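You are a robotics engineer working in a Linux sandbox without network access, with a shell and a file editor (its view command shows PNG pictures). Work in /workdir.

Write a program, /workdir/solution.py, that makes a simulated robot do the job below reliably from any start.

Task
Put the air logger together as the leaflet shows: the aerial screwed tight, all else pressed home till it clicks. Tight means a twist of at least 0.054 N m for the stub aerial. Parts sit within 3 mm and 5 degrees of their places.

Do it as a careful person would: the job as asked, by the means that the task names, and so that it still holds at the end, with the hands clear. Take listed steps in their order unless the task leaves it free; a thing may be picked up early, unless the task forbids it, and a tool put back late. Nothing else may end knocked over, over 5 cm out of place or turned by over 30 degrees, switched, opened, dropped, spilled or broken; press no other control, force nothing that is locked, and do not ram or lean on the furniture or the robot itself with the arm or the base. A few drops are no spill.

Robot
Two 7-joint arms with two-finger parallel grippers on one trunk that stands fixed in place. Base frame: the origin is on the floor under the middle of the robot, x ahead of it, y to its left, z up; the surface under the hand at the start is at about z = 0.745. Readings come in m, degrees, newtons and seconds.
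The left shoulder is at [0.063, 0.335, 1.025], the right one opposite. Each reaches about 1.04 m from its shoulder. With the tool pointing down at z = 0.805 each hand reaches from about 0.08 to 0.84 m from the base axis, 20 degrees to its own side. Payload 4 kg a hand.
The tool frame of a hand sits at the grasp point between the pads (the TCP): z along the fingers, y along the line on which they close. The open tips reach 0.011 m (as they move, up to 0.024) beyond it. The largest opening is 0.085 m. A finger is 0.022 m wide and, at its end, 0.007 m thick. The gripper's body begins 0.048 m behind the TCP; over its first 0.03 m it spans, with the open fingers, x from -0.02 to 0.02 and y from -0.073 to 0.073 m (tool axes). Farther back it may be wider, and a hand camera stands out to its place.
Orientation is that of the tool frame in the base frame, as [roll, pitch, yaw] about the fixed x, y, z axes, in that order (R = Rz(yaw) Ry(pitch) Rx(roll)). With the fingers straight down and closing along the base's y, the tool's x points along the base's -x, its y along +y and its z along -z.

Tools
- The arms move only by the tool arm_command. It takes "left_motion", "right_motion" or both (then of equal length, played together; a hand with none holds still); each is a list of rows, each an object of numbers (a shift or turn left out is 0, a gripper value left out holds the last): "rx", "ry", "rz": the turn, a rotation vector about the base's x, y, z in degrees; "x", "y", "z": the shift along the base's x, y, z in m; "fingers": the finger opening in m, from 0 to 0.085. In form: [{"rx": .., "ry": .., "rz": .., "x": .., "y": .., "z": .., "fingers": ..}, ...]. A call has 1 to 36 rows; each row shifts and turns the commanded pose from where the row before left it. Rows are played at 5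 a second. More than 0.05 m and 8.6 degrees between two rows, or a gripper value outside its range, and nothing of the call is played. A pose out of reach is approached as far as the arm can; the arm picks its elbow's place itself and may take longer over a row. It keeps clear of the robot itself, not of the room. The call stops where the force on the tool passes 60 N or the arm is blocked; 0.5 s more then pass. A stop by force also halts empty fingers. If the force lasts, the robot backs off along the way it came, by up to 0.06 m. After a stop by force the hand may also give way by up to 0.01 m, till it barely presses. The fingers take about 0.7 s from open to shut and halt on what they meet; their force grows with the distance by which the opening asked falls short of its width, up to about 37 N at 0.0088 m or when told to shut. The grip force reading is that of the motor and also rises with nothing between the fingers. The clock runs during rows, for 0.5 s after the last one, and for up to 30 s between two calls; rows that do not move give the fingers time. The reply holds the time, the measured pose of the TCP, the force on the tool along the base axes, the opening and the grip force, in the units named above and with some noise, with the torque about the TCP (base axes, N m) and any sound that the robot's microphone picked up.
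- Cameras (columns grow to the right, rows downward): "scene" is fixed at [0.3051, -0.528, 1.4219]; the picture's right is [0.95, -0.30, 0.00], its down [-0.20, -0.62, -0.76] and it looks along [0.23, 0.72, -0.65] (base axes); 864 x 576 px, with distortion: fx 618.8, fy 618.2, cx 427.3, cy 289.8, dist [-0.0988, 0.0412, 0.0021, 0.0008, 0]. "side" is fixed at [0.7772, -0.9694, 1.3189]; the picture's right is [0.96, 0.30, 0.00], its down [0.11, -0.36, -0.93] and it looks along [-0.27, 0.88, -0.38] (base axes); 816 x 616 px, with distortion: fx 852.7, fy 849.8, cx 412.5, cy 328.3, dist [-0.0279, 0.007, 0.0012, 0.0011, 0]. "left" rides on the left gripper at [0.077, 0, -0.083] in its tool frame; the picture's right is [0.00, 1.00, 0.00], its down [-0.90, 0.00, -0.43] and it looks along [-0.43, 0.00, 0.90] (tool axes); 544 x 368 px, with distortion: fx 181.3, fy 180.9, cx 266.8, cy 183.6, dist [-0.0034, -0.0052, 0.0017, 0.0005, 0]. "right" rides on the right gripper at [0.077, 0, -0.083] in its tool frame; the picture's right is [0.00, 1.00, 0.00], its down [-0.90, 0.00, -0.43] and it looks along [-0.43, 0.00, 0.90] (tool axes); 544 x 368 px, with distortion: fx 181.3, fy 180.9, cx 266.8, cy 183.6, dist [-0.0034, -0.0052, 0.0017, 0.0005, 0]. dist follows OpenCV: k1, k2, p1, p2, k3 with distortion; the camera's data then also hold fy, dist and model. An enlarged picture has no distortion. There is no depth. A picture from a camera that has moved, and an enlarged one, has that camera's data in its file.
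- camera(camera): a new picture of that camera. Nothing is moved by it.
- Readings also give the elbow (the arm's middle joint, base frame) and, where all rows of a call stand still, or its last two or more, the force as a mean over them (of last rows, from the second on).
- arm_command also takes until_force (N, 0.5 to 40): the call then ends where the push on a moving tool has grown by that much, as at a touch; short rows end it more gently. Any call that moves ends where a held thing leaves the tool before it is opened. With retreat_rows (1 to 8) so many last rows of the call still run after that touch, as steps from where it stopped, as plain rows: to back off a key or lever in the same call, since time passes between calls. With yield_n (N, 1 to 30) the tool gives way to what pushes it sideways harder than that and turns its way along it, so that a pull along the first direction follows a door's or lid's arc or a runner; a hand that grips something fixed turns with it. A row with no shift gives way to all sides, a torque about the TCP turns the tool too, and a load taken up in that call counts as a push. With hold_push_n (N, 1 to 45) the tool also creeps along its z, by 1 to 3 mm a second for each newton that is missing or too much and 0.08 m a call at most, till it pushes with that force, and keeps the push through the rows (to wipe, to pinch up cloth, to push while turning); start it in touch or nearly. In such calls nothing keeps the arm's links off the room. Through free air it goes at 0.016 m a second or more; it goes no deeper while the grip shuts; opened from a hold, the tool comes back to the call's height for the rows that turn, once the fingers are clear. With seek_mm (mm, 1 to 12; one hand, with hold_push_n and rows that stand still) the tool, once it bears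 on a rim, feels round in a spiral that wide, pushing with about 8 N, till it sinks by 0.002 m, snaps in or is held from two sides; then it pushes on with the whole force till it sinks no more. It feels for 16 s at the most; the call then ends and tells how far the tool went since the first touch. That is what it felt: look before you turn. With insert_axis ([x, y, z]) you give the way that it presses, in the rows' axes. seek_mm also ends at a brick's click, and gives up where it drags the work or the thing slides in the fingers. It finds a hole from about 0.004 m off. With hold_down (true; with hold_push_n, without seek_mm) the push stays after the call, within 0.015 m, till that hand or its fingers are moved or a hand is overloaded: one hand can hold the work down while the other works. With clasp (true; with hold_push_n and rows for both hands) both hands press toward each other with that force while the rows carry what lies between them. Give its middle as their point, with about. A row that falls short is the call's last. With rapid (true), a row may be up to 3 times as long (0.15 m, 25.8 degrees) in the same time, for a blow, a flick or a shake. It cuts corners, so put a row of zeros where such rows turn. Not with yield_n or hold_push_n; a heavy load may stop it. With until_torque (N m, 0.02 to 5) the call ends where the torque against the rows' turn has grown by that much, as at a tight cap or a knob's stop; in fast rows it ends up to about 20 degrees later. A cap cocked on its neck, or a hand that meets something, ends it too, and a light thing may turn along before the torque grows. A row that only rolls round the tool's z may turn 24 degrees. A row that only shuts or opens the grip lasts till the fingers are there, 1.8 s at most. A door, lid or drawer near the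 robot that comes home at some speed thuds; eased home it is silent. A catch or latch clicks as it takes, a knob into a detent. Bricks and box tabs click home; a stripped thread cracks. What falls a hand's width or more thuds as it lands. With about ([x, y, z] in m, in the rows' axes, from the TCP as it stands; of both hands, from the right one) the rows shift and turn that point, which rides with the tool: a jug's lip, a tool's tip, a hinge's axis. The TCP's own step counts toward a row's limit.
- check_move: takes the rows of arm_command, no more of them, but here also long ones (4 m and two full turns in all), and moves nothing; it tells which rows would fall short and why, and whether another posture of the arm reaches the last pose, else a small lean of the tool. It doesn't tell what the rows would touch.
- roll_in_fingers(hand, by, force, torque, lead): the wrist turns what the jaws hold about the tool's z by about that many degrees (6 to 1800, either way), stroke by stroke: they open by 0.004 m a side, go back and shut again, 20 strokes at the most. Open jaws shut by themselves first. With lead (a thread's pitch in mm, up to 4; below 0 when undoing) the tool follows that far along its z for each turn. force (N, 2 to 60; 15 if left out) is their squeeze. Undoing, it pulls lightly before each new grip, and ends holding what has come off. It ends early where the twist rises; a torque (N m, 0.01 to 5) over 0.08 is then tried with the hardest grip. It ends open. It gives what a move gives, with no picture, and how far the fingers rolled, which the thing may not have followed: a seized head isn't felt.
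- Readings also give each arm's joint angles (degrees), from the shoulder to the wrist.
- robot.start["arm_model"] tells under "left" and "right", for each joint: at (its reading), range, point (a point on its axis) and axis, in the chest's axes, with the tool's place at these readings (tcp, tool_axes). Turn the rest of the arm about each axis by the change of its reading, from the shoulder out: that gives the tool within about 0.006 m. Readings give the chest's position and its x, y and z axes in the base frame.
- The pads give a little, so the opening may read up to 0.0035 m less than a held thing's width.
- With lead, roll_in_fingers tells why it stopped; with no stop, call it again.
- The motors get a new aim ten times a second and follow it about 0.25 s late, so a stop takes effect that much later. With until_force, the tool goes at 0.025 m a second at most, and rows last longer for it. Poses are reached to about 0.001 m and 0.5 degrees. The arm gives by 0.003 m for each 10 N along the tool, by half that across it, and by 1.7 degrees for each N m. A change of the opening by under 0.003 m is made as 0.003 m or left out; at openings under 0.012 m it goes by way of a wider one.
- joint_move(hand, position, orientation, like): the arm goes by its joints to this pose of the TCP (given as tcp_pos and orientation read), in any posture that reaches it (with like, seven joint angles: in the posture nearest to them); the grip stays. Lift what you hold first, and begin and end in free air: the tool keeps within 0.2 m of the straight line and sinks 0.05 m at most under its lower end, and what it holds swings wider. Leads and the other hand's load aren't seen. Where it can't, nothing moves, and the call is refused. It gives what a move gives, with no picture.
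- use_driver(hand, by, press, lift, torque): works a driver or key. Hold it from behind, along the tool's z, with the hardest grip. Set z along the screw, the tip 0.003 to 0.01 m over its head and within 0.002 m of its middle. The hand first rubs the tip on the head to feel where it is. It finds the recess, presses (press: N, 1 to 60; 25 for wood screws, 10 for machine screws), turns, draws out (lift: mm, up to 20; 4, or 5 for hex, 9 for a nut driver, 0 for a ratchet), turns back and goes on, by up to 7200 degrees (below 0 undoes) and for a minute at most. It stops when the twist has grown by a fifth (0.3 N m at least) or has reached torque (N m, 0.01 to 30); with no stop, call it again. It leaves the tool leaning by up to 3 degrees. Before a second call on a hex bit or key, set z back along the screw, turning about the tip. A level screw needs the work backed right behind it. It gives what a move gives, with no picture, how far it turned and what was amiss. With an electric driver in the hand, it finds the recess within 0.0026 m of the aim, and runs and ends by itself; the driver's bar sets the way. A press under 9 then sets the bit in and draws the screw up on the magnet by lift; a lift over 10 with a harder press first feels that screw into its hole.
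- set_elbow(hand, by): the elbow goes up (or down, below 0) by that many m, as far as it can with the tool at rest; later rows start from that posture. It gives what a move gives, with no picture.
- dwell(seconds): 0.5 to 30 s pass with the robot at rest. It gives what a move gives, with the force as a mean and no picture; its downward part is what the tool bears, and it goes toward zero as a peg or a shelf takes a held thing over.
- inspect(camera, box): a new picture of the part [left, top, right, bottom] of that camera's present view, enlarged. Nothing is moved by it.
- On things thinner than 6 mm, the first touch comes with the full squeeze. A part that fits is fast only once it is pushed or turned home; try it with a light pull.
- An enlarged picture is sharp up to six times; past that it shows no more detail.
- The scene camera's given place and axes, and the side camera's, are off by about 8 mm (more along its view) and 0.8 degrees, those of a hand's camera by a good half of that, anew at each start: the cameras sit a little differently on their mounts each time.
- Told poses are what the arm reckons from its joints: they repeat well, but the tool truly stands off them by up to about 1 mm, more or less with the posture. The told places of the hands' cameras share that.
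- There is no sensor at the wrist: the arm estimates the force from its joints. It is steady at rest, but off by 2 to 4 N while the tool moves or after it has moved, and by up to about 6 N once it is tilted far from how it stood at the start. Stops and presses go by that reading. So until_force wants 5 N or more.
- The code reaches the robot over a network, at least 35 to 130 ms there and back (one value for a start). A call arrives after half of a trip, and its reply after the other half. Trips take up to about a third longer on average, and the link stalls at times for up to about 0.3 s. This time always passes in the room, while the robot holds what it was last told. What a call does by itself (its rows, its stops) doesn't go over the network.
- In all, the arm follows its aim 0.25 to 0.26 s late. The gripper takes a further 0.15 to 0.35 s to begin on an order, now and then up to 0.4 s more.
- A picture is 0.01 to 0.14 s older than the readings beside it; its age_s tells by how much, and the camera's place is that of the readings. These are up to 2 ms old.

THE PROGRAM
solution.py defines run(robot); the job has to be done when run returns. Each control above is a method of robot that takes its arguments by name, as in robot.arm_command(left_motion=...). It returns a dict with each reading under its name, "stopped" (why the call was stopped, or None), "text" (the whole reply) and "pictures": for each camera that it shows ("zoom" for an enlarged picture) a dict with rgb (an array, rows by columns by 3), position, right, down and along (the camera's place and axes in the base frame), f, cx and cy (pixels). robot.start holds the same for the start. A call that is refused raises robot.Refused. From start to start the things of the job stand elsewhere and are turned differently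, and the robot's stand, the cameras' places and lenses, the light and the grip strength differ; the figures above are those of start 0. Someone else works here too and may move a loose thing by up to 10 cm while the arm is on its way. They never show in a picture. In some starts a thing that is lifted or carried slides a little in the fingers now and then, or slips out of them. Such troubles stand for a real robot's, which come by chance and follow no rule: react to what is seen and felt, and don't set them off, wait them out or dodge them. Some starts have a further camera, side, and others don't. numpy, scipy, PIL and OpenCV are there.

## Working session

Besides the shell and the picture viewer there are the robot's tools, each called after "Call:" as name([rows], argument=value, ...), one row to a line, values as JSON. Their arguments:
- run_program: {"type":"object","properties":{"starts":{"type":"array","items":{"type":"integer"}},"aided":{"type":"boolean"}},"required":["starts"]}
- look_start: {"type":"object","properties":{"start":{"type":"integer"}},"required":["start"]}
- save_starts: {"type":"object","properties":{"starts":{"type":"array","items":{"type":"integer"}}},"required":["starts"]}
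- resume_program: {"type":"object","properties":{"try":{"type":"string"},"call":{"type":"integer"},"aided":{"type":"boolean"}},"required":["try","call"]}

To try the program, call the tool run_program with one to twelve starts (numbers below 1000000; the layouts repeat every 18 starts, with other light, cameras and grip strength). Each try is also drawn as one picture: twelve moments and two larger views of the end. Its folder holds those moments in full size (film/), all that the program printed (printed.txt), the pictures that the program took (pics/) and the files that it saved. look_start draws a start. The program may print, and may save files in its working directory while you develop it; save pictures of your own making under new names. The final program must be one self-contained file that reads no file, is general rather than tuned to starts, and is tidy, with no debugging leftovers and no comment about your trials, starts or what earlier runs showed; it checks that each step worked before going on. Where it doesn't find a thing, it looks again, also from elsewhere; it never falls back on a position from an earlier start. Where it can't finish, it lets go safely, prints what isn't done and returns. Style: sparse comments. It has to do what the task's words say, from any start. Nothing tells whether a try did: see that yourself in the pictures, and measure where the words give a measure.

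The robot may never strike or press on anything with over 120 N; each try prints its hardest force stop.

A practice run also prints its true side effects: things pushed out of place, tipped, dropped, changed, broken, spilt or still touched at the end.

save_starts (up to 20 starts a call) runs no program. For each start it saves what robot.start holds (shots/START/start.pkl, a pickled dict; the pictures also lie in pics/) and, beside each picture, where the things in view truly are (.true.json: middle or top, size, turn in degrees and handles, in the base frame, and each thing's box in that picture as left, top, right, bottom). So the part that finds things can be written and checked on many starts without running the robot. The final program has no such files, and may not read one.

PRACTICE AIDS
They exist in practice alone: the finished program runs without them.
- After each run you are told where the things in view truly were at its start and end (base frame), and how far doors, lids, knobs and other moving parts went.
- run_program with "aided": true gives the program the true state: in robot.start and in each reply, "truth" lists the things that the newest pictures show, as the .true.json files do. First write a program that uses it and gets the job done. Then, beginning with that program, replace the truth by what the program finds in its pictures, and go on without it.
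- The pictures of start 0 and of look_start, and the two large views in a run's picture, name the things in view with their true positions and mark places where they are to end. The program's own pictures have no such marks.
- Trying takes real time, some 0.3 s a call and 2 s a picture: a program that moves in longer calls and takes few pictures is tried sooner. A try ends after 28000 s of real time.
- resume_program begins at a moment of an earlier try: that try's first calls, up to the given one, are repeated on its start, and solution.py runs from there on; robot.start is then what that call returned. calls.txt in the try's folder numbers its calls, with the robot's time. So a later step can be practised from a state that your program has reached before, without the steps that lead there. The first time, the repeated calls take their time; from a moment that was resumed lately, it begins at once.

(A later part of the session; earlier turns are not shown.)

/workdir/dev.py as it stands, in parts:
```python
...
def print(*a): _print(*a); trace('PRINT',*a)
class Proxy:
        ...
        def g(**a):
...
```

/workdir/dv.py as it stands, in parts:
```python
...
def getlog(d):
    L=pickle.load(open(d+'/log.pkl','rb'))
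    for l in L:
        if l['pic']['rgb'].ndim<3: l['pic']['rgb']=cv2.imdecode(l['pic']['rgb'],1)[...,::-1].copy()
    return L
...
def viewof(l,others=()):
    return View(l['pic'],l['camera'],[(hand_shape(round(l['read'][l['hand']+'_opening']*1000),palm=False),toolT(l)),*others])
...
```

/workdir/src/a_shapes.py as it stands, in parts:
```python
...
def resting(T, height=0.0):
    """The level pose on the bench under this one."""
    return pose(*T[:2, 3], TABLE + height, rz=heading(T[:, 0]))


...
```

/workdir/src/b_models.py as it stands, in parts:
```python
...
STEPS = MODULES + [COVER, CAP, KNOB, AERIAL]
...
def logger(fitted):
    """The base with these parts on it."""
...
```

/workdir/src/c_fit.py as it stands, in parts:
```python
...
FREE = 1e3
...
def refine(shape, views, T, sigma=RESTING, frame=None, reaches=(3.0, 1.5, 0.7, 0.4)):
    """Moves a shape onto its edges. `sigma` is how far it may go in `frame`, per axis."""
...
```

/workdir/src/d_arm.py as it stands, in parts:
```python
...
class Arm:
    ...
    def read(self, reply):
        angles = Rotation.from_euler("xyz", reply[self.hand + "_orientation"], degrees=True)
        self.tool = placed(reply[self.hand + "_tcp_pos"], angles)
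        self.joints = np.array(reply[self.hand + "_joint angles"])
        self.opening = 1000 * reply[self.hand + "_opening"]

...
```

```bash
cd /workdir; cat tools.py; cat exp/t12.py; cat layouts.txt | head -40; ls runs; ls exp; cat shots/0/pics/000_scene.true.json | head -c 3500
```

```text
import pickle, json, numpy as np, cv2
from PIL import Image
def montage(imgs, cols, out, scale=1.0):
    imgs=[np.array(Image.open(i).convert('RGB')) if isinstance(i,str) else i for i in imgs]
    imgs=[np.dstack([i]*3) if i.ndim==2 else i for i in imgs]
    imgs=[cv2.resize(i,None,fx=scale,fy=scale,interpolation=cv2.INTER_AREA if scale<1 else cv2.INTER_CUBIC) for i in imgs]
    h=max(i.shape[0] for i in imgs); w=max(i.shape[1] for i in imgs)
    rows=(len(imgs)+cols-1)//cols
    M=np.zeros((rows*h,cols*w,3),np.uint8)
    for k,i in enumerate(imgs):
        M[(k//cols)*h:(k//cols)*h+i.shape[0],(k%cols)*w:(k%cols)*w+i.shape[1]]=i
    Image.fromarray(M).save(out)
def load(s): return pickle.load(open(f'/workdir/shots/{s}/start.pkl','rb'))
def truth(s):
    import glob
    T={}
    for f in glob.glob(f'/workdir/shots/{s}/pics/*.true.json'):
        for t in json.load(open(f))['things']: T[t['name']]=t
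    return T
def project(p,X):
    R=np.array([p['right'],p['down'],p['along']]); q=(np.asarray(X)-p['position'])@R.T
    x,y=q[...,0]/q[...,2],q[...,1]/q[...,2]
    if 'dist' in p:
        k1,k2,p1,p2,k3=p['dist']; r2=x*x+y*y; s=1+k1*r2+k2*r2*r2+k3*r2**3
        x,y=x*s+2*p1*x*y+p2*(r2+2*x*x),y*s+p1*(r2+2*y*y)+2*p2*x*y
    return np.stack([p['cx']+p['f']*x,p['cy']+p.get('fy',p['f'])*y],-1),q[...,2]
def ortho(p,xr,yr,res,z=0.745):
    xs=np.arange(xr[1],xr[0],-res); ys=np.arange(yr[1],yr[0],-res)
    X=np.stack(list(np.meshgrid(xs,ys,indexing='ij'))+[np.full((len(xs),len(ys)),z)],-1)
    uv,d=project(p,X); uv[d<0.02]=-10
    return cv2.remap(p['rgb'],uv[...,0].astype(np.float32),uv[...,1].astype(np.float32),cv2.INTER_LINEAR)
exec(open('/workdir/dv.py').read().split("if __name__")[0])
import sys
PARTS=[BATTERY,DUST,DISPLAY,GAS,COVER,CAP,KNOB]
R={}
for d in sys.argv[1:]:
    L=getlog(d); grp=[]
    for l in L:
        if 'discover' in l['who'] or 'regauge' in l['who'] or not l['fits']: continue
        f=max(l['fits'],key=lambda f:f['score'])
        if abs(f['T'][2,3]-745)>3: continue
        for p in PARTS:
            if np.allclose(f['size'],p.shape.high-p.shape.low,atol=0.6):
                v=viewof(l); T=resting(f['T']); g=refine(p.shape,[v],T,(FREE,FREE,5,.005,.005,5),reaches=(2,1,1,.5,.4))
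                dist=v.camera[2,3]-745-p.shape.high[2]*0.7
                R.setdefault(p.name,[]).append((d[-10:],dist,g.T[2,3]-745,g.score,g.T[:2,3]))
for n,r in R.items():
    print(n)
    for d in sorted({x[0] for x in r}): print('   ',d,' | '.join('%3.0f z%+.2f s%.2f %.2f %.2f'%(*x[1:4],*x[4]) for x in r if x[0]==d))
0 [0.5308, 0.3344, 1.007] [0.3756, -0.02, 1.0371] [179.9, 0.0, -179.9] [-180.0, 0.0, -180.0] [ 0.3051 -0.528   1.4219] [0.0001, -0.0, 1.0248] ['scene', 'right', 'left', 'side']
     logger base [0.548, 0.219, 0.768] [0.18, 0.058, 0.046] -149.0 0 [0.745, 0.791]
     battery pack [0.348, 0.227, 0.753] [0.026, 0.042, 0.017] -1.0 0 [0.745, 0.762]
     dust sensor [0.485, 0.378, 0.753] [0.036, 0.036, 0.016] -11.0 0 [0.745, 0.761]
     display module [0.374, 0.337, 0.757] [0.032, 0.026, 0.023] -75.0 0 [0.745, 0.768]
     gas sensor [0.687, 0.233, 0.754] [0.017, 0.017, 0.018] -111.0 0 [0.745, 0.763]
     logger cover [0.473, 0.002, 0.759] [0.18, 0.058, 0.028] -68.0 0 [0.745, 0.773]
     inlet cap [0.524, -0.174, 0.753] [0.027, 0.027, 0.016] -155.0 0 [0.745, 0.761]
     menu knob [0.349, -0.064, 0.753] [0.02, 0.02, 0.016] -173.0 0 [0.745, 0.761]
     stub aerial [0.677, 0.012, 0.79] [0.014, 0.014, 0.078] 80.0 0 [0.751, 0.829]
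     air logger leaflet [0.844, 0.129, 0.878] [0.42, 0.193, 0.265] -84.0 0 [0.745, 1.01]
     aerial holder [0.677, 0.012, 0.752] [0.05, 0.05, 0.014] -100.0 0 [0.745, 0.759]
1 [0.3958, 0.373, 1.0109] [0.373, -0.0489, 1.0836] [179.9, 0.1, 179.9] [180.0, 0.0, -180.0] [ 0.6829 -0.2879  1.5363] [0.0001, -0.0002, 1.0247] ['scene', 'right', 'left', 'side']
     logger base [0.43, 0.078, 0.768] [0.18, 0.058, 0.046] 90.0 0 [0.745, 0.791]
     battery pack [0.525, 0.015, 0.753] [0.026, 0.042, 0.017] 81.0 0 [0.745, 0.762]
     dust sensor [0.369, 0.373, 0.753] [0.036, 0.036, 0.016] -59.0 0 [0.745, 0.761]
     display module [0.486, 0.284, 0.757] [0.032, 0.026, 0.023] -75.0 0 [0.745, 0.768]
     gas sensor [0.417, 0.283, 0.754] [0.017, 0.017, 0.018] -120.0 0 [0.745, 0.763]
     logger cover [0.292, 0.1, 0.759] [0.18, 0.058, 0.028] 6.0 0 [0.745, 0.773]
     inlet cap [0.3, -0.07, 0.753] [0.027, 0.027, 0.016] -20.0 0 [0.745, 0.761]
     menu knob [0.286, -0.019, 0.753] [0.02, 0.02, 0.016] 177.0 0 [0.745, 0.761]
     stub aerial [0.564, -0.05, 0.79] [0.014, 0.014, 0.078] 111.0 0 [0.751, 0.829]
     aerial holder [0.564, -0.05, 0.752] [0.05, 0.05, 0.014] -69.0 0 [0.745, 0.759]
2 [0.4388, 0.4203, 1.0923] [0.5364, -0.0842, 0.9917] [180.0, 0.2, -179.9] [180.0, 0.1, 180.0] [ 0.0783 -0.3489  1.3983] [0.0001, -0.0001, 1.0248] ['scene', 'right', 'left', 'side']
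     logger base [0.614, 0.249, 0.768] [0.18, 0.058, 0.046] 84.0 0 [0.745, 0.791]
     battery pack [0.403, 0.361, 0.753] [0.026, 0.042, 0.017] -115.0 0 [0.745, 0.762]
     dust sensor [0.471, 0.423, 0.753] [0.036, 0.036, 0.016] 71.0 0 [0.745, 0.761]
     display module [0.546, 0.096, 0.757] [0.032, 0.026, 0.023] -138.0 0 [0.745, 0.768]
     gas sensor [0.46, 0.074, 0.754] [0.017, 0.017, 0.018] 53.0 0 [0.745, 0.763]
     logger cover [0.424, 0.232, 0.759] [0.18, 0.058, 0.028] -169.0 0 [0.745, 0.773]
     inlet cap [0.508, -0.008, 0.753] [0.027, 0.027, 0.016] -168.0 0 [0.745, 0.761]
     menu knob [0.445, 0.126, 0.753] [0.02, 0.02, 0.016] -166.0 0 [0.745, 0.761]
     stub aerial [0.578, -0.01, 0.79] [0.014, 0.014, 0.078] 59.0 0 [0.751, 0.829]
     aerial holder [0.578, -0.01, 0.752] [0.05, 0.05, 0.014] -121.0 0 [0.745, 0.759]
     air logger leaflet [0.803, 0.13, 0.878] [0.42, 0.193, 0.265] -96.0 0 [0.745, 1.01]
     steel thumb nut [0.495, -0.458, 0.849] [0.019, 0.019, 0.012] -90.0 0 [0.843, 0.855]
     fan guard [0.495, -0.5, 0.839] [0.104, 0.044, 0.008] -90.0 0 [0.835, 0.843]
     dust filter [0.495, -0.5, 0.831] [0.11, 0.051, 0.008] -90.0 0 [0.827, 0.835]
3 [0.4466, 0.3093, 1.0369] [0.3754, -0.0223, 1.0218] [179.8, 0.1, -180.0] [179.9, 0.0, -179.9] [ 0.8173 -0.264   1.6077] [-0.0001, 0.0001, 1.0248] ['scene', 'right', 'left', 'side']
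     logger base [0.499, 0.123, 0.768] [0.18, 0.058, 0.046] -33.0 0 [0.745, 0.791]
002_start0
003_start0
004_start0
005_start0
006_start0
007_start0
008_start0
009_start1
009_start10
009_start11
009_start12
009_start2
009_start3
009_start4
009_start5
009_start6
009_start7
009_start8
009_start9
010_start0
010_start13
010_start14
010_start15
010_start16
010_start17
011_start3
012_start3
013_start3
014_start3
015_start3
016_start3
017_start3
018_start0
018_start1
018_start2
ba.pkl
ba.py
collect.py
d1.pkl
dims.py
head.py
lib0.py
lib1.py
reach.py
scale.py
scale2.py
t1.py
t10.py
t11.py
t12.py
t2.py
t3.py
t4.py
t5.py
t6.py
t7.py
t8.py
t9.py
{"time_s": 0.0, "things": [{"name": "logger base", "centre": [0.548, 0.219, 0.768], "size": [0.18, 0.058, 0.046], "yaw": -149.0, "tilt": 0, "foot_top_z": [0.745, 0.791], "box": [375, 251, 469, 325]}, {"name": "battery pack", "centre": [0.348, 0.227, 0.753], "size": [0.026, 0.042, 0.017], "yaw": -1.0, "tilt": 0, "foot_top_z": [0.745, 0.762], "box": [296, 295, 316, 321]}, {"name": "dust sensor", "centre": [0.485, 0.378, 0.753], "size": [0.036, 0.036, 0.016], "yaw": -11.0, "tilt": 0, "foot_top_z": [0.745, 0.761], "box": [358, 232, 377, 250]}, {"name": "display module", "centre": [0.374, 0.337, 0.757], "size": [0.032, 0.026, 0.023], "yaw": -75.0, "tilt": 0, "foot_top_z": [0.745, 0.768], "box": [299, 252, 321, 276]}, {"name": "gas sensor", "centre": [0.687, 0.233, 0.754], "size": [0.017, 0.017, 0.018], "yaw": -111.0, "tilt": 0, "foot_top_z": [0.745, 0.763], "box": [492, 262, 502, 274]}, {"name": "logger cover", "centre": [0.473, 0.002, 0.759], "size": [0.18, 0.058, 0.028], "yaw": -68.0, "tilt": 0, "foot_top_z": [0.745, 0.773], "box": [366, 339, 476, 447]}, {"name": "inlet cap", "centre": [0.524, -0.174, 0.753], "size": [0.027, 0.027, 0.016], "yaw":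 -155.0, "tilt": 0, "foot_top_z": [0.745, 0.761], "box": [488, 475, 511, 498]}, {"name": "menu knob", "centre": [0.349, -0.064, 0.753], "size": [0.02, 0.02, 0.016], "yaw": -173.0, "tilt": 0, "foot_top_z": [0.745, 0.761], "box": [334, 442, 350, 462]}, {"name": "stub aerial", "centre": [0.677, 0.012, 0.79], "size": [0.014, 0.014, 0.078], "yaw": 80.0, "tilt": 0, "foot_top_z": [0.751, 0.829], "box": [541, 319, 556, 361]}, {"name": "air logger leaflet", "centre": [0.844, 0.129, 0.878], "size": [0.42, 0.193, 0.265], "yaw": -84.0, "tilt": 0, "foot_top_z": [0.745, 1.01], "box": [495, 93, 777, 396]}, {"name": "aerial holder", "centre": [0.677, 0.012, 0.752], "size": [0.05, 0.05, 0.014], "yaw": -100.0, "tilt": 0, "foot_top_z": [0.745, 0.759], "box": [526, 345, 567, 374]}]}
```

```bash
cd /workdir; grep -E '^(calib |before|touch|pushed|DONE|PRINT|roll|stroke|grip|regauge)' runs/018_start0/trace.txt | cut -c1-230
```

```text
calib view 0.84 [ 548.62  214.18  746.65   -0.19    0.18 -149.44]
calib view 0.82 [ 553.48  219.89  746.96   -0.23    0.02 -149.4 ]
calib view 0.79 [ 548.05  225.75  745.67   -0.28   -0.27 -149.37]
calib view 0.74 [ 541.83  221.62  746.53   -0.35    0.17 -149.5 ]
calib [ 4.69  2.36  2.88 -0.01  0.04 -0.06] [ 547.44  219.84  745.     -0.01    0.   -149.36] 0.25047027656698817
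grip 0.58 [ 0.57 -0.41 -0.5  -0.02 -0.12  0.16] true-est [ 0.87 -0.44  0.5 ] tilt 0
regauge (0.51, [0.01, -0.51, -0.0, -0.0]) (0.51, [0.01, -0.51, -0.02, 0.0]) (1.0, [0.62, -0.28, -0.69, -0.17]) (1.0, [0.62, -0.28, -0.69, -0.17]) true-est [ 0.09 -1.28 -0.04] tilt 0
regauge (1.0, [-0.0, 0.01, -0.01, -0.0]) (1.0, [0.01, 0.01, -0.03, 0.0]) (1.0, [0.03, 0.01, -0.09, 0.25]) (1.0, [-0.0, 0.01, -0.01, -0.0]) true-est [-0.24 -0.32  0.17] tilt 0
before [-1.12  0.25  6.03]
touch [-0.64 -0.06  0.93]
pushed [-0.08 -0.42 -0.27]        snap
DONE battery        snap   0.77 height 0.6466238556971575 seat err [0.29 0.21 0.  ] tilt 0
grip 0.48 [ 0.2  -0.14 -0.95  0.03  0.1  -0.33] true-est [ 0.97 -0.47 -0.05] tilt 0
regauge (0.59, [0.01, 0.04, -0.0, -0.0]) (0.79, [0.01, 0.02, -0.34, -0.0]) (0.98, [0.54, 0.04, -0.92, -0.22]) (0.98, [0.54, 0.04, -0.92, -0.22]) true-est [-0.19 -1.46 -0.26] tilt 0
regauge (0.98, [0.0, 0.03, -0.0, -0.0]) (0.98, [0.01, 0.03, -0.02, -0.0]) (0.97, [0.07, 0.03, -0.09, -0.09]) (0.98, [0.0, 0.03, -0.0, -0.0]) true-est [ 0.23 -0.46 -0.8 ] tilt 0
before [-0.01  0.12  6.16]
touch [-0.22  0.36  1.36]
pushed [-0.42  0.07 -2.24]     snap
DONE dust sensor     snap   0.67 height 0.5247574597102584 seat err [-0.36  0.21  0.  ] tilt 0
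PRINT display: the display is not where it was
grip 0.56 [ 0.38 -0.1  -0.12  0.12 -0.1  -0.5 ] true-est [ 0.16 -0.37  0.4 ] tilt 0
regauge (0.58, [0.0, 0.03, 0.0, -0.0]) (0.48, [0.01, -0.03, -0.73, 0.0]) (0.84, [1.02, 0.07, -1.56, -3.17]) (0.84, [1.02, 0.07, -1.56, -3.17]) true-est [-0.34 -0.48 -1.06] tilt 0
regauge (0.76, [0.0, -0.01, 0.0, 0.0]) (0.73, [-0.0, -0.01, 0.03, 0.0]) (0.86, [-0.26, -0.03, 0.29, 2.5]) (0.76, [0.0, -0.01, 0.0, 0.0]) true-est [-0.4  -0.9  -1.88] tilt 3
before [-0.53  0.34  5.89]
touch [-0.6   0.62  2.69]
pushed [-0.22 -0.24  0.4 ]        snap
DONE display        snap   0.18 height 0.833830227485123 seat err [-0.05  0.03  0.  ] tilt 0
grip 0.85 [ 0.17 -0.16 -0.53 -0.18 -0.23  1.13] true-est [ 0.75 -0.62 -0.05] tilt 0
regauge (0.81, [-0.01, -0.01, -0.01, 0.0]) (0.86, [0.01, -0.0, -0.1, -0.0]) (0.93, [0.68, 0.07, -1.04, -0.26]) (0.81, [-0.01, -0.01, -0.01, 0.0]) true-est [ 1.08 -0.08 -0.34] tilt 0
regauge (0.74, [-0.0, -0.01, -0.01, 0.0]) (0.78, [0.01, -0.0, -0.12, -0.0]) (0.82, [0.81, 0.08, -1.21, -0.23]) (0.74, [-0.0, -0.01, -0.01, 0.0]) true-est [ 1.1  -0.17  0.1 ] tilt 0
before [ 0.04 -0.33  5.45]
touch [-0.24  0.18  0.55]
pushed [-0.42 -0.02 -3.15]        snap
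DONE gas sensor        snap   0.3 height 0.5251634490035713 seat err [0.34 0.38 0.  ] tilt 0
grip 0.82 [ 1.83  0.22 -0.12 -0.13 -0.35 -0.43] true-est [-0.56 -1.18 -0.1 ] tilt 0
regauge (0.84, [-0.0, -0.07, -0.01, 0.01]) (0.91, [-0.01, 0.15, -0.94, 0.0]) (0.91, [-0.05, 0.16, -1.01, -0.07]) (0.91, [-0.01, 0.15, -0.94, 0.0]) true-est [ 0.16 -0.34 -0.89] tilt 0
regauge (0.9, [0.0, 0.08, 0.0, -0.0]) (0.9, [0.0, 0.08, 0.05, -0.0]) (0.9, [-0.01, 0.09, -0.13, -0.2]) (0.9, [0.0, 0.08, 0.0, -0.0]) true-est [ 0.4  -0.98 -0.86] tilt 0
before [-0.11  0.17 41.87]
touch [-0.11  0.09  1.78]
pushed [0.43 0.23 0.47]      snap
DONE cover      snap   0.96 height 0.9775317649726958 seat err [ 0. -0.  0.] tilt 0
grip 0.58 [-0.21 -0.03 -0.28 -0.28  0.06  0.51] true-est [ 0.07 -1.33 -0.  ] tilt 0
regauge (0.63, [-0.02, 0.02, -0.01, -0.0]) (0.67, [0.0, 0.02, -0.15, -0.0]) (0.84, [0.13, -0.0, -0.33, -2.42]) (0.84, [0.13, -0.0, -0.33, -2.42]) true-est [-0.52 -1.46  0.37] tilt 0
regauge (0.86, [0.02, 0.0, 0.01, -0.0]) (0.9, [0.01, 0.02, 0.07, -0.0]) (0.86, [0.27, 0.03, -0.32, -0.07]) (0.86, [0.02, 0.0, 0.01, -0.0]) true-est [-0.37 -1.15  0.23] tilt 2
before [-0.27 -0.18  8.13]
touch [-0.48  0.7   2.03]
pushed [-0.14 -0.    0.43]     snap
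DONE inlet cap     snap   0.5 height 1.8664743036853224 seat err [-0.87 -0.33  1.  ] tilt 0
grip 0.43 [-0.02  0.1   0.45 -0.35  0.05  7.31] true-est [ 0.25 -2.08  1.1 ] tilt 2
PRINT menu knob: it slipped out of the fingers
grip 0.62 [-0.12  0.04  0.33 -0.12 -0.11 -0.13] true-est [ 0.24 -1.41  0.1 ] tilt 0
regauge (0.8, [0.0, 0.03, -0.01, 0.0]) (0.81, [0.01, 0.04, -0.03, 0.0]) (0.94, [0.09, 0.04, -0.22, 3.25]) (0.94, [0.09, 0.04, -0.22, 3.25]) true-est [ 1.19 -0.09 -0.13] tilt 0
regauge (0.91, [-0.0, -0.01, -0.0, -0.0]) (0.93, [-0.0, -0.01, -0.0, -0.0]) (0.95, [0.08, -0.0, -0.07, -1.18]) (0.91, [-0.0, -0.01, -0.0, -0.0]) true-est [1.18 0.46 0.16] tilt 3
before [-0.36  1.05 12.74]
touch [-0.46  0.87  9.04]
regauge (0.91, [-0.01, 0.0, -0.01, -0.0]) (0.93, [-0.0, 0.01, -0.03, -0.0]) (0.95, [0.09, 0.02, -0.11, -1.41]) (0.91, [-0.01, 0.0, -0.01, -0.0]) true-est [1.22 0.28 0.53] tilt 4
before [ 0.26  0.88 13.14]
touch [-0.15  0.77  8.34]
regauge (0.91, [-0.01, -0.0, -0.01, -0.0]) (0.93, [-0.0, 0.0, -0.03, -0.0]) (0.93, [-0.02, 0.0, 0.02, -0.99]) (0.91, [-0.01, -0.0, -0.01, -0.0]) true-est [1.27 0.35 0.11] tilt 4
before [-0.59 -0.14 13.25]
touch [-0.2  -0.26  0.85]
pushed [-1.03  0.06 -3.86]                 snap
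DONE menu knob                 snap   0.67 height 0.4499822632434416 seat err [ 0.2  -0.22  0.  ] tilt 0
grip 0.32 [-0.25  0.08 -1.08 -0.1  -0.19 -0.92] true-est [ 0.11 -1.31  0.  ] tilt 0
regauge (0.68, [-0.01, 0.07, -0.0, -0.0]) (0.68, [-0.0, 0.09, -0.17, -0.0]) (0.68, [-0.13, 0.07, 0.29, -0.67]) (0.68, [-0.01, 0.07, -0.0, -0.0]) true-est [-0.17 -0.26 -0.31] tilt 0
regauge (0.68, [-0.0, 0.04, -0.0, -0.0]) (0.64, [-0.0, 0.08, -0.08, -0.0]) (0.64, [0.16, 0.07, -0.2, -0.43]) (0.68, [-0.0, 0.04, -0.0, -0.0]) true-est [-0.75 -0.5   0.2 ] tilt 0
before [0.26 0.37 7.92]
touch [-0.18  0.28  3.82]
stroke 144 [  40.9   65.    73.8   81.8  -62.7   79.  -135.6] seat err [-0.03  0.22  3.  ] tilt 0
stroke 288 [  41.    65.7   74.9   81.7  -63.7   80.  -135.2] seat err [-0.03  0.22  3.  ] tilt 0
stroke 432 [  41.8   67.8   78.4   81.9  -66.4   82.4 -134.1] seat err [-0.03  0.22  3.  ] tilt 0
stroke 576 [  42.    68.9   79.9   81.7  -67.6   83.7 -133.8] seat err [ 0.31 -1.15  2.  ] tilt 0
stroke 720 [  42.    69.6   81.1   81.6  -68.6   84.9 -133.3] seat err [-0.03  0.22  2.  ] tilt 0
stroke 864 [  42.4   70.7   82.6   81.8  -69.7   85.8 -132.8] seat err [ 0.31 -1.15  2.  ] tilt 0
stroke 1008 [  42.5   71.5   83.8   81.9  -70.9   86.6 -132.1] seat err [-0.03  0.22  1.  ] tilt 0
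stroke 1152 [  42.8   72.5   85.5   82.   -72.    88.  -131.7] seat err [-0.03  0.22  1.  ] tilt 0
stroke 1296 [  42.5   73.4   86.6   81.8  -73.2   89.3 -131.3] seat err [-0.03  0.22  0.  ] tilt 0
stroke 1440 [  42.8   74.3   88.    82.   -74.3   90.3 -131.1] seat err [-0.03  0.22  0.  ] tilt 0
stroke 1584 [  42.8   75.2   89.3   81.9  -75.3   91.4 -130.6] seat err [ 0.48 -0.27  0.  ] tilt 0
roll the twist at the wrist rose to the torque asked for
DONE aerial                                                                                          0.23 height 0.2832352646800018 seat err [ 0.59 -0.74  0.  ] tilt 0
PRINT real 810 cpu 38 pictures 114
```

```bash
cd /workdir; cat > exp/t13.py <<'EOF'
exec(open('/workdir/dv.py').read().split("if __name__")[0])
import sys
for d in sys.argv[1:]:
    L=getlog(d); print(d); fitted=()
    for l in L:
        if not l['fits'] or 'discover' in l['who']: continue
        f=max(l['fits'],key=lambda f:f['score'])
        if 'confirm' in l['who'] and f['size'][0]<100: fitted+=(STEPS[len(fitted)],); continue
        if f['size'][0]<170 or f['size'][2]<40 or 'confirm' in l['who']: continue
        shape=logger(fitted)
        others=[]
        v=viewof(l,others); T=resting(f['T']); g=refine(shape,[v],T,(FREE,FREE,5,.005,.005,5),reaches=(2,1,1,.5,.4))
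        print(l['n'],l['who'][-2:],len(fitted),'camz %.0f'%(v.camera[2,3]-745),'z %+.2f s %.2f -> %.2f'%(g.T[2,3]-745,f['score'],g.score),g.T[:2,3],T[:2,3])
EOF
python exp/t13.py runs/018_start0 runs/018_start1
```

```text
runs/018_start0
13 ['look', 'look'] 0 camz 299 z +1.49 s 0.85 -> 0.84 [548.65 214.18] [548.65 214.17]
15 ['look', 'look'] 0 camz 228 z +1.94 s 0.82 -> 0.82 [553.48 219.89] [553.47 219.9 ]
17 ['look', 'look'] 0 camz 299 z +0.73 s 0.79 -> 0.80 [548.08 225.8 ] [548.07 225.79]
19 ['look', 'look'] 0 camz 229 z +1.43 s 0.74 -> 0.72 [541.85 221.56] [541.83 221.62]
45 ['look', 'look'] 0 camz 222 z +0.01 s 0.81 -> 0.82 [547.48 219.8 ] [547.48 219.8 ]
48 ['look', 'look'] 0 camz 130 z -0.08 s 0.75 -> 0.62 [547.71 219.42] [547.71 219.42]
58 ['look', 'look'] 0 camz 158 z -0.10 s 0.76 -> 0.68 [547.7  219.75] [547.7  219.75]
59 ['look', 'look'] 0 camz 158 z -0.01 s 0.76 -> 0.68 [547.73 219.66] [547.76 219.61]
72 ['look', 'look'] 1 camz 223 z -0.15 s 0.83 -> 0.70 [548.06 219.89] [548.04 219.9 ]
75 ['look', 'look'] 1 camz 130 z +0.13 s 0.84 -> 0.68 [547.85 219.37] [547.86 219.38]
82 ['look', 'look'] 1 camz 159 z -0.02 s 0.80 -> 0.66 [547.02 218.24] [547.02 218.24]
83 ['look', 'look'] 1 camz 159 z -0.09 s 0.84 -> 0.64 [547.01 218.16] [547.01 218.16]
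111 ['look', 'look'] 2 camz 223 z -0.37 s 0.78 -> 0.69 [546.78 218.4 ] [546.81 218.42]
114 ['look', 'look'] 2 camz 134 z +0.09 s 0.74 -> 0.53 [546.88 218.26] [546.88 218.26]
124 ['look', 'look'] 2 camz 164 z -0.09 s 0.75 -> 0.60 [545.95 218.24] [545.94 218.24]
125 ['look', 'look'] 2 camz 164 z -0.12 s 0.79 -> 0.62 [545.93 218.3 ] [545.92 218.33]
138 ['look', 'look'] 3 camz 224 z -0.17 s 0.76 -> 0.75 [546.02 218.12] [546.01 218.12]
141 ['look', 'look'] 3 camz 132 z -0.10 s 0.75 -> 0.67 [545.98 218.08] [546.   218.09]
151 ['look', 'look'] 3 camz 158 z -0.12 s 0.75 -> 0.68 [545.98 218.29] [545.95 218.28]
152 ['look', 'look'] 3 camz 157 z -0.10 s 0.76 -> 0.71 [545.95 218.28] [545.92 218.28]
165 ['look', 'look'] 4 camz 218 z -0.35 s 0.85 -> 0.44 [546.01 218.15] [545.84 218.29]
175 ['look', 'look'] 4 camz 154 z -1.51 s 0.96 -> 0.14 [546.23 219.04] [545.44 218.26]
188 ['look', 'look'] 4 camz 223 z -0.46 s 0.99 -> 0.14 [545.53 218.44] [545.8  218.27]
191 ['look', 'look'] 4 camz 156 z -0.46 s 0.97 -> 0.19 [545.53 218.99] [545.58 218.36]
198 ['look', 'look'] 4 camz 184 z +0.07 s 0.99 -> 0.13 [544.74 218.46] [545.08 217.98]
199 ['look', 'look'] 4 camz 184 z -1.20 s 1.00 -> 0.14 [544.92 218.36] [545.04 217.98]
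232 ['look', 'look'] 5 camz 220 z +1.32 s 1.00 -> 0.94 [545.46 218.15] [545.15 217.96]
235 ['look', 'look'] 5 camz 158 z +1.16 s 0.95 -> 0.86 [545.51 217.98] [545.19 217.73]
243 ['look', 'look'] 5 camz 158 z +1.22 s 0.89 -> 0.86 [545.27 218.21] [544.96 217.89]
251 ['look', 'look'] 5 camz 158 z +1.10 s 0.95 -> 0.87 [545.48 218.  ] [545.2  217.74]
258 ['look', 'look'] 5 camz 176 z +1.44 s 0.97 -> 0.86 [545.93 218.68] [545.53 218.39]
259 ['look', 'look'] 5 camz 176 z +1.35 s 0.98 -> 0.87 [545.97 218.65] [545.6  218.42]
273 ['look', 'look'] 6 camz 231 z +1.11 s 0.98 -> 0.94 [545.6  218.87] [545.45 218.36]
276 ['look', 'look'] 6 camz 169 z +1.16 s 0.98 -> 0.91 [545.74 218.65] [545.52 217.85]
365 ['look', 'look'] 6 camz 230 z +1.26 s 0.88 -> 0.86 [544.65 222.18] [544.19 221.3 ]
366 ['look', 'look'] 6 camz 230 z +1.28 s 0.95 -> 0.87 [544.47 222.25] [544.23 221.55]
runs/018_start1
12 ['look', 'look'] 0 camz 298 z -0.83 s 0.87 -> 0.87 [434.34  81.1 ] [434.4  81.1]
14 ['look', 'look'] 0 camz 228 z -0.95 s 0.78 -> 0.78 [428.13  82.85] [428.14  82.84]
16 ['look', 'look'] 0 camz 298 z -0.30 s 0.83 -> 0.82 [425.64  77.13] [425.61  77.13]
18 ['look', 'look'] 0 camz 228 z -1.16 s 0.77 -> 0.75 [430.74  73.31] [430.73  73.33]
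59 ['look', 'look'] 0 camz 225 z -0.30 s 0.85 -> 0.84 [430.27  78.29] [430.26  78.28]
62 ['look', 'look'] 0 camz 132 z +0.11 s 0.68 -> 0.56 [430.44  78.4 ] [430.45  78.42]
69 ['look', 'look'] 0 camz 162 z -0.02 s 0.80 -> 0.72 [430.31  78.41] [430.3   78.41]
70 ['look', 'look'] 0 camz 162 z +0.06 s 0.82 -> 0.74 [430.33  78.42] [430.32  78.42]
83 ['look', 'look'] 1 camz 225 z -0.31 s 0.77 -> 0.66 [430.14  78.4 ] [430.13  78.42]
86 ['look', 'look'] 1 camz 138 z +0.55 s 0.60 -> 0.49 [430.13  78.24] [430.15  78.27]
94 ['look', 'look'] 1 camz 167 z +0.75 s 0.75 -> 0.60 [430.2   78.65] [430.25  78.61]
95 ['look', 'look'] 1 camz 167 z +0.58 s 0.75 -> 0.60 [430.34  78.72] [430.35  78.6 ]
108 ['look', 'look'] 2 camz 226 z +0.35 s 0.83 -> 0.74 [430.32  78.35] [430.32  78.41]
111 ['look', 'look'] 2 camz 137 z +0.23 s 0.80 -> 0.54 [430.    78.26] [430.01  78.27]
121 ['look', 'look'] 2 camz 166 z +0.22 s 0.84 -> 0.64 [429.95  78.8 ] [429.93  78.83]
122 ['look', 'look'] 2 camz 166 z +0.34 s 0.83 -> 0.65 [429.9   78.81] [429.89  78.84]
135 ['look', 'look'] 3 camz 227 z +0.25 s 0.77 -> 0.77 [430.01  78.99] [430.01  78.97]
138 ['look', 'look'] 3 camz 134 z +0.08 s 0.84 -> 0.77 [429.73  78.95] [429.74  78.95]
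146 ['look', 'look'] 3 camz 161 z +0.17 s 0.83 -> 0.75 [429.82  79.09] [429.82  79.06]
147 ['look', 'look'] 3 camz 161 z +0.11 s 0.83 -> 0.77 [429.77  79.06] [429.77  79.05]
160 ['look', 'look'] 4 camz 223 z +0.43 s 0.85 -> 0.61 [429.55  79.02] [429.74  78.9 ]
169 ['look', 'look'] 4 camz 159 z -1.40 s 0.92 -> 0.09 [429.59  78.67] [429.82  79.1 ]
182 ['look', 'look'] 4 camz 225 z -1.11 s 0.98 -> 0.13 [429.07  78.92] [429.82  79.31]
185 ['look', 'look'] 4 camz 157 z +0.22 s 0.90 -> 0.13 [429.14  78.77] [429.84  79.44]
195 ['look', 'look'] 4 camz 184 z -3.51 s 0.98 -> 0.12 [429.23  77.74] [429.44  79.2 ]
196 ['look', 'look'] 4 camz 184 z -1.48 s 0.98 -> 0.11 [428.95  78.47] [429.44  79.14]
209 ['look', 'look'] 5 camz 223 z +1.16 s 0.99 -> 0.94 [429.43  78.77] [429.41  79.03]
212 ['look', 'look'] 5 camz 166 z +1.41 s 0.97 -> 0.90 [429.43  78.92] [429.37  79.44]
220 ['look', 'look'] 5 camz 183 z +1.27 s 1.00 -> 0.87 [429.62  77.92] [429.58  78.28]
221 ['look', 'look'] 5 camz 183 z +1.19 s 0.99 -> 0.84 [429.64  77.86] [429.61  78.18]
235 ['look', 'look'] 6 camz 234 z +1.07 s 0.96 -> 0.91 [429.92  78.07] [429.93  78.27]
238 ['look', 'look'] 6 camz 172 z +1.31 s 0.94 -> 0.96 [429.93  78.31] [429.95  78.71]
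330 ['look', 'look'] 6 camz 233 z +1.17 s 0.99 -> 0.89 [431.76  79.52] [431.42  79.99]
331 ['look', 'look'] 6 camz 233 z +1.10 s 0.99 -> 0.87 [431.7   79.64] [431.44  80.03]
```

```bash
cd /workdir; cat exp/dims.py | head -60
```

```text
import sys; sys.path.insert(0,'/workdir')
from tools import montage
import pickle
exec(open('/workdir/src/a_shapes.py').read()); exec(open('/workdir/src/c_fit.py').read())
np.set_printoptions(precision=3,suppress=True,linewidth=200)
from scipy.spatial import cKDTree
def told(p):
    T=np.eye(4); T[:3,:3]=Rotation.from_matrix(np.array([p['right'],p['down'],p['along']]).T).as_matrix(); T[:3,3]=np.array(p['position'])*1000; return T
def draw(view,shape,T,img=None,col=(255,0,255),k=2):
    if img is None: img=cv2.resize((255*(view.rgb/230).clip(0,1)**0.7).astype(np.uint8),None,fx=k,fy=k,interpolation=cv2.INTER_CUBIC)
    P,n,t,_=view.outline(shape,T)
    if len(P):
        uv=view.project(P)[0]; o,s=view.edges(uv,n,t,3); hit=((abs(o)<1.2)&(s>1.5*view.floor)).any(1)
        for (u,v),h in zip((uv+0.5)*k-0.5,hit): cv2.circle(img,(int(round(u)),int(round(v))),1,(0,255,0) if h else (255,0,0),-1)
    return img
def base(d):
    P=[Solid(prism(oblong(d['L'],d['W'],0,4),0,d['hp'])),Line(oblong(d['pl'],d['pw'],0,3),d['z'],GREEN)]
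    for i in '123':
        x,l,w=d['x'+i],d['l'+i],d['w'+i]
        P+=[Line(oblong(l+2*d['out'],w+2*d['out'],x),d['zr'],ON_BOARD,d['z']),Line(oblong(l+2*d['in'],w+2*d['in'],x),d['z'],IN_RIM,d['zi'])]
    P+=[Line(circle(d['ro'],d['x4']),d['zr'],ON_BOARD,d['z']),Line(circle(d['ri'],d['x4']),d['z'],IN_RIM,d['zr'])]
    for i in '1234':
        for k in (-1.5,-.5,.5,1.5): P.append(Line(oblong(d['padl'],d['padw'],d['x'+i]+k*d['pitch']),d['z'],(0.8,-0.3,-0.5)))
    P+=[Solid(lathe([(d['ra'],8),(d['ra'],d['ha']-1),(d['ra']-1,d['ha'])],d['xa']),ANY),Solid(lathe([(d['rs'],8),(d['rs'],d['hs']-1),(d['rs']-1,d['hs'])],d['xs']),ANY)]
    P+=[Solid(prism(oblong(d['e'],d['e'],d['xs']),8,d['he']),ANY)]
    return Shape(*P)
def cover(d):
    z=d['h']
    return Shape(Solid(prism(oblong(d['L'],d['W'],0,d['r']),0,z),LIGHT),Line(circle(d['ra'],d['xa']),z,DARK),Line(circle(d['rc'],d['xc']),z,DARK),Line(circle(d['rs'],d['xs']),z,DARK),
      Line(oblong(d['wl'],d['ww'],d['xw'],1.2),z,DARK),*[Line(oblong(d['sl'],d['sw'],d['xg']+k*d['p'],0.6),z,DARK) for k in(-1.5,-.5,.5,1.5)])
M={
'logger base':(base,dict(L=182,W=58.6,hp=6,pl=166.4,pw=50.8,z=8,zr=12,zi=11,x1=-56.2,l1=26,w1=42,x2=-18.6,l2=36,w2=36,x3=22,l3=32,w3=26,out=2.6,ro=11.1,ri=8.8,x4=53.5,padl=1.5,padw=5.2,pitch=3.05,ra=3,ha=45,xa=-79.5,rs=3,hs=46,xs=73.3,e=12,he=16,**{'in':0.4}),
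   'L W hp l1 w1 l2 w2 l3 w3'),
'logger cover':(cover,dict(L=183,W=59,r=4,h=29,ra=4.1,xa=-79,rc=10.3,xc=-18,rs=4.1,xs=73,wl=28,ww=22,xw=22.5,sl=1.6,sw=20.4,xg=52,p=4.05),''),
'battery pack':(lambda d:Shape(Solid(rounded_box(d['l'],d['w'],d['h'],d['r']),YELLOW)),dict(l=26,w=42,h=17,r=1.5),''),
'dust sensor':(lambda d:Shape(Solid(rounded_box(d['l'],d['w'],d['h'],d['r']),BLUE),Line(circle(d['rf']),d['h'],(0.7,0,-0.7))),dict(l=36,w=36,h=16,r=0.7,rf=12),''),
'display module':(lambda d:Shape(Solid(rounded_box(d['l'],d['w'],d['h'],d['r']),RED),Solid(prism(oblong(d['sl'],d['sw']),d['h'],d['H']),ANY)),dict(l=32,w=26,h=21.5,r=0.7,sl=30,sw=24,H=23),''),
'gas sensor':(lambda d:Shape(Solid(lathe([(d['r']-0.6,0),(d['r'],0.6),(d['r'],d['h'])]),ORANGE),Line(circle(d['rc']),d['h'],BLUE),Solid(lathe([(d['rc'],d['h']),(d['rc'],d['hc']),(d['rt'],d['H'])]),ANY),Line(circle(d['rm']),d['H'],ANY),Line(circle(d['rt']),d['H'],ANY)),dict(r=8.5,h=6,rc=8.1,hc=15.5,rt=6.3,H=18,rm=5.3),''),
'inlet cap':(lambda d:Shape(Solid(lathe([(d['r'],d['h']),(d['r'],d['hc']),(d['rt'],d['H'])]),TEAL),Solid(lathe([(9,0),(10,1),(10,d['h'])]),TEAL)),dict(r=13.6,h=6,hc=14.5,rt=12,H=16),''),
'menu knob':(lambda d:Shape(Solid(lathe([(d['r'],0),(d['r'],d['hc']),(d['rt'],d['H'])]),DARK)),dict(r=9.8,hc=15,rt=8.8,H=16),''),
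'stub aerial':(lambda d:Shape(Solid(lathe([(d['r'],0),(d['r'],d['h'])]),ANY),Solid(lathe([(d['r1'],d['h']),(d['r1'],d['h1']),(d['r2'],d['h2']),(d['r3'],d['H'])]),DARK)),dict(r=7,h=14,r1=6.2,h1=30,r2=4.2,h2=75,r3=2.5,H=78),''),
}
def measure(name,logs,D,show=True,iters=5,T0=None):
    build,d,fixed=M[name]; d=dict(d); keys=[k for k in d if k not in fixed.split()]
    V=[View(l['pic'],told(l['pic'])@pose(*D)) for l in logs]
    t=logs[0]['truth'][name]; T=pose(t['centre'][0]*1000,t['centre'][1]*1000,t['foot_top_z'][0]*1000,rz=t['yaw']) if T0 is None else T0
    grp={}; gi=[grp.setdefault(tuple(np.round(l['pic']['position'],2)),len(grp)) for l in logs]; off=np.zeros((len(grp),3)); cams=[v.camera.copy() for v in V]
    T=refine(build(d),V,T).T
    for it in range(iters):
        S=build(d); obs=[]
        for v in V:
            P,n,tn,pc=v.outline(S,T,6.0)
            uv=v.project(P)[0]; R=[8,5,3,2,2,2,2][it]; o,s=v.edges(uv,n,tn,R); b=np.argmax(np.sqrt(s)/(1+(o/(R/2))**2),1); i=np.arange(len(b)); ok=s[i,b]>2*v.floor
            obs.append((uv[ok]+o[i,b][ok,None]*n[ok],n[ok],pc[ok],P[ok]))
        def res(S,T):
            out=[]
            for v,(e,n,pc,P0) in zip(V,obs):
                eye=apply(inverse(T),v.camera[:3,3]); r=np.zeros(len(e))
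                for k in np.unique(pc):
                    P,_=S.edges[k].edge(eye,0.15); m=pc==k; uv=v.project(apply(T,P))[0]
```

```bash
cd /workdir; sed -n 60,100p exp/dims.py; python dv.py 018_start2 0-400 >/dev/null; python - <<'EOF'
exec(open('/workdir/dv.py').read().split("if __name__")[0])
L=getlog('runs/018_start2')
for l in L[:70]:
    f=max(l['fits'],key=lambda f:f['score']) if l['fits'] else None
    print(l['n'],l['who'],'camz %.0f'%(l['camera'][2,3]-745),np.round(f['size']) if f else '',round(f['score'],2) if f else '')
EOF
```

```text
                    P,_=S.edges[k].edge(eye,0.15); m=pc==k; uv=v.project(apply(T,P))[0]
                    j=cKDTree(uv).query(v.project(P0[m])[0])[1]; r[m]=((e[m]-uv[j])*n[m]).sum(1)
                out.append(r)
            return np.concatenate(out)
        r=res(S,T); J=[]
        for k in keys: J.append((res(build({**d,k:d[k]+0.03}),T)-r)/0.03)
        for k in range(6): J.append((res(S,T@pose(*np.eye(6)[k]*0.02))-r)/0.02)
        own=np.concatenate([np.full(len(o[0]),g) for o,g in zip(obs,gi)])
        dk=[(res(S,pose(*-np.eye(3)[k]*0.03)@T)-r)/0.03 for k in range(3)]
        for g in range(len(grp)):
            for k in range(3): J.append(dk[k]*(own==g))
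        J=np.array(J).T; J[abs(J).max(1)>40]=0
        pr=np.r_[np.full(len(keys),1/1.5**2),1e-3,1e-3,1/0.4**2,1/0.05**2,1/0.05**2,1e-1,np.full(off.size,1/0.2**2)]
        x0=np.r_[[d[k]-M[name][1][k] for k in keys],0,0,T[2,3]-t['foot_top_z'][0]*1000,0,0,0,off.ravel()]; x=np.zeros(J.shape[1])
        for _ in range(8):
            c=[3,2,1,0.6,0.5,0.5,0.5][it]; w=1/(1+((r+J@x)/c)**2)**2
            H=J.T@(J*w[:,None])+np.diag(pr); x=-np.linalg.solve(H,J.T@(w*r)+pr*x0)
        for k,dx in zip(keys,x): d[k]+=dx
        T=T@pose(*x[len(keys):len(keys)+6]); off+=x[len(keys)+6:].reshape(-1,3)
        for v,c,g in zip(V,cams,gi): v.camera=pose(*off[g])@c
    sd=np.sqrt(np.diag(np.linalg.inv(H)))
    print(name,len(V),'views; median',np.median(abs(r+J@x)).round(3),'pose',twist(T),'off',off.std(0))
    print('  ',', '.join(f'{k}={d[k]:.2f}({s:.2f})' for k,s in zip(keys,sd)))
    return [draw(v,build(d),T) for v in V]
if __name__=='__main__':
    L=pickle.load(open('runs/005_start0/log.pkl','rb')); d0=pickle.load(open('exp/ba.pkl','rb'))[0]
    ims=[]
    for n in sys.argv[1:] or M:
        logs=[l for l in L if l['tag']==n]
        if n.startswith('logger'): logs=[l for i,l in enumerate(logs) if i%4]
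        im=measure(n,logs,d0); ims+=[im[0],im[-1]] if len(sys.argv)==1 else im[:6]
    montage(ims,3 if len(sys.argv)>1 else 4,'pics/m.png',0.55 if len(sys.argv)>1 else 0.45)
3 ['assemble', 'survey', 'look'] camz 379  
5 ['assemble', 'survey', 'look'] camz 378  
7 ['assemble', 'survey', 'look'] camz 379  
9 ['assemble', 'survey', 'look'] camz 380  
11 ['survey', 'discover', 'look'] camz 379 [180.  58.  46.] 0.79
13 ['calibrate', 'look', 'look'] camz 299 [180.  58.  46.] 0.74
15 ['calibrate', 'look', 'look'] camz 228 [180.  58.  46.] 0.77
17 ['calibrate', 'look', 'look'] camz 298 [180.  58.  46.] 0.78
19 ['calibrate', 'look', 'look'] camz 228 [180.  58.  46.] 0.76
21 ['survey', 'discover', 'look'] camz 385 [180.  58.  28.] 1.0
23 ['survey', 'discover', 'look'] camz 384 [50. 50. 84.] 0.91
25 ['survey', 'discover', 'look'] camz 384 [26. 42. 17.] 0.99
26 ['survey', 'discover', 'look'] camz 384 [36. 36. 16.] 0.84
28 ['survey', 'discover', 'look'] camz 384 [27. 27. 16.] 0.91
29 ['survey', 'discover', 'look'] camz 384 [32. 26. 23.] 0.86
30 ['survey', 'discover', 'look'] camz 385 [20. 20. 16.] 1.0
31 ['survey', 'discover', 'look'] camz 385 [17. 17. 18.] 0.83
33 ['recheck', 'look', 'look'] camz 238 [26. 42. 17.] 1.0
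35 ['recheck', 'look', 'look'] camz 140 [26. 42. 17.] 0.65
38 ['pick', 'look', 'look'] camz 119 [26. 42. 17.] 0.5
42 ['recheck', 'look', 'look'] camz 227 [180.  58.  46.] 0.81
43 ['fit', 'regauge', 'look'] camz 227 [26. 42. 17.] 0.97
45 ['recheck', 'look', 'look'] camz 136 [180.  58.  46.] 0.59
46 ['land', 'regauge', 'look'] camz 137 [26. 42. 17.] 1.0
52 ['recheck', 'look', 'look'] camz 167 [180.  58.  46.] 0.76
53 ['recheck', 'look', 'look'] camz 166 [180.  58.  46.] 0.75
54 ['fit', 'confirm', 'look'] camz 166 [26. 42. 17.] 0.54
57 ['recheck', 'look', 'look'] camz 239 [36. 36. 16.] 0.98
59 ['recheck', 'look', 'look'] camz 140 [36. 36. 16.] 0.96
62 ['pick', 'look', 'look'] camz 119 [36. 36. 16.] 0.75
66 ['recheck', 'look', 'look'] camz 230 [180.  58.  46.] 0.76
67 ['fit', 'regauge', 'look'] camz 230 [36. 36. 16.] 0.93
69 ['recheck', 'look', 'look'] camz 137 [180.  58.  46.] 0.54
72 ['assemble', 'survey', 'look'] camz 384  
74 ['assemble', 'survey', 'look'] camz 384  
76 ['assemble', 'survey', 'look'] camz 384  
78 ['assemble', 'survey', 'look'] camz 384  
80 ['survey', 'discover', 'look'] camz 385 [180.  58.  46.] 0.77
82 ['recheck', 'look', 'look'] camz 228 [180.  58.  46.] 0.77
83 ['fit', 'regauge', 'look'] camz 228 [36. 36. 16.] 0.94
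85 ['recheck', 'look', 'look'] camz 137 [180.  58.  46.] 0.56
86 ['land', 'regauge', 'look'] camz 137 [36. 36. 16.] 0.72
95 ['recheck', 'look', 'look'] camz 167 [180.  58.  46.] 0.67
96 ['recheck', 'look', 'look'] camz 166 [180.  58.  46.] 0.71
97 ['fit', 'confirm', 'look'] camz 167 [36. 36. 16.] 0.44
100 ['recheck', 'look', 'look'] camz 241 [32. 26. 23.] 0.84
102 ['recheck', 'look', 'look'] camz 148 [32. 26. 23.] 0.74
105 ['pick', 'look', 'look'] camz 121 [32. 26. 23.] 0.57
109 ['recheck', 'look', 'look'] camz 231 [180.  58.  46.] 0.77
110 ['fit', 'regauge', 'look'] camz 231 [32. 26. 23.] 0.79
112 ['recheck', 'look', 'look'] camz 140 [180.  58.  46.] 0.69
113 ['land', 'regauge', 'look'] camz 140 [32. 26. 23.] 0.76
117 ['recheck', 'look', 'look'] camz 140 [180.  58.  46.] 0.7
118 ['land', 'regauge', 'look'] camz 140 [32. 26. 23.] 0.74
123 ['recheck', 'look', 'look'] camz 139 [180.  58.  46.] 0.7
124 ['land', 'regauge', 'look'] camz 140 [32. 26. 23.] 0.74
131 ['recheck', 'look', 'look'] camz 140 [180.  58.  46.] 0.7
132 ['land', 'regauge', 'look'] camz 140 [32. 26. 23.] 0.75
136 ['recheck', 'look', 'look'] camz 140 [180.  58.  46.] 0.69
137 ['land', 'regauge', 'look'] camz 140 [32. 26. 23.] 0.76
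141 ['recheck', 'look', 'look'] camz 139 [180.  58.  46.] 0.69
142 ['land', 'regauge', 'look'] camz 139 [32. 26. 23.] 0.77
148 ['recheck', 'look', 'look'] camz 139 [180.  58.  46.] 0.68
149 ['land', 'regauge', 'look'] camz 139 [32. 26. 23.] 0.74
156 ['recheck', 'look', 'look'] camz 140 [180.  58.  46.] 0.7
157 ['land', 'regauge', 'look'] camz 140 [32. 26. 23.] 0.76
165 ['recheck', 'look', 'look'] camz 231 [180.  58.  46.] 0.79
166 ['fit', 'regauge', 'look'] camz 231 [32. 26. 23.] 0.81
168 ['recheck', 'look', 'look'] camz 144 [180.  58.  46.] 0.71
169 ['land', 'regauge', 'look'] camz 144 [32. 26. 23.] 0.74
```

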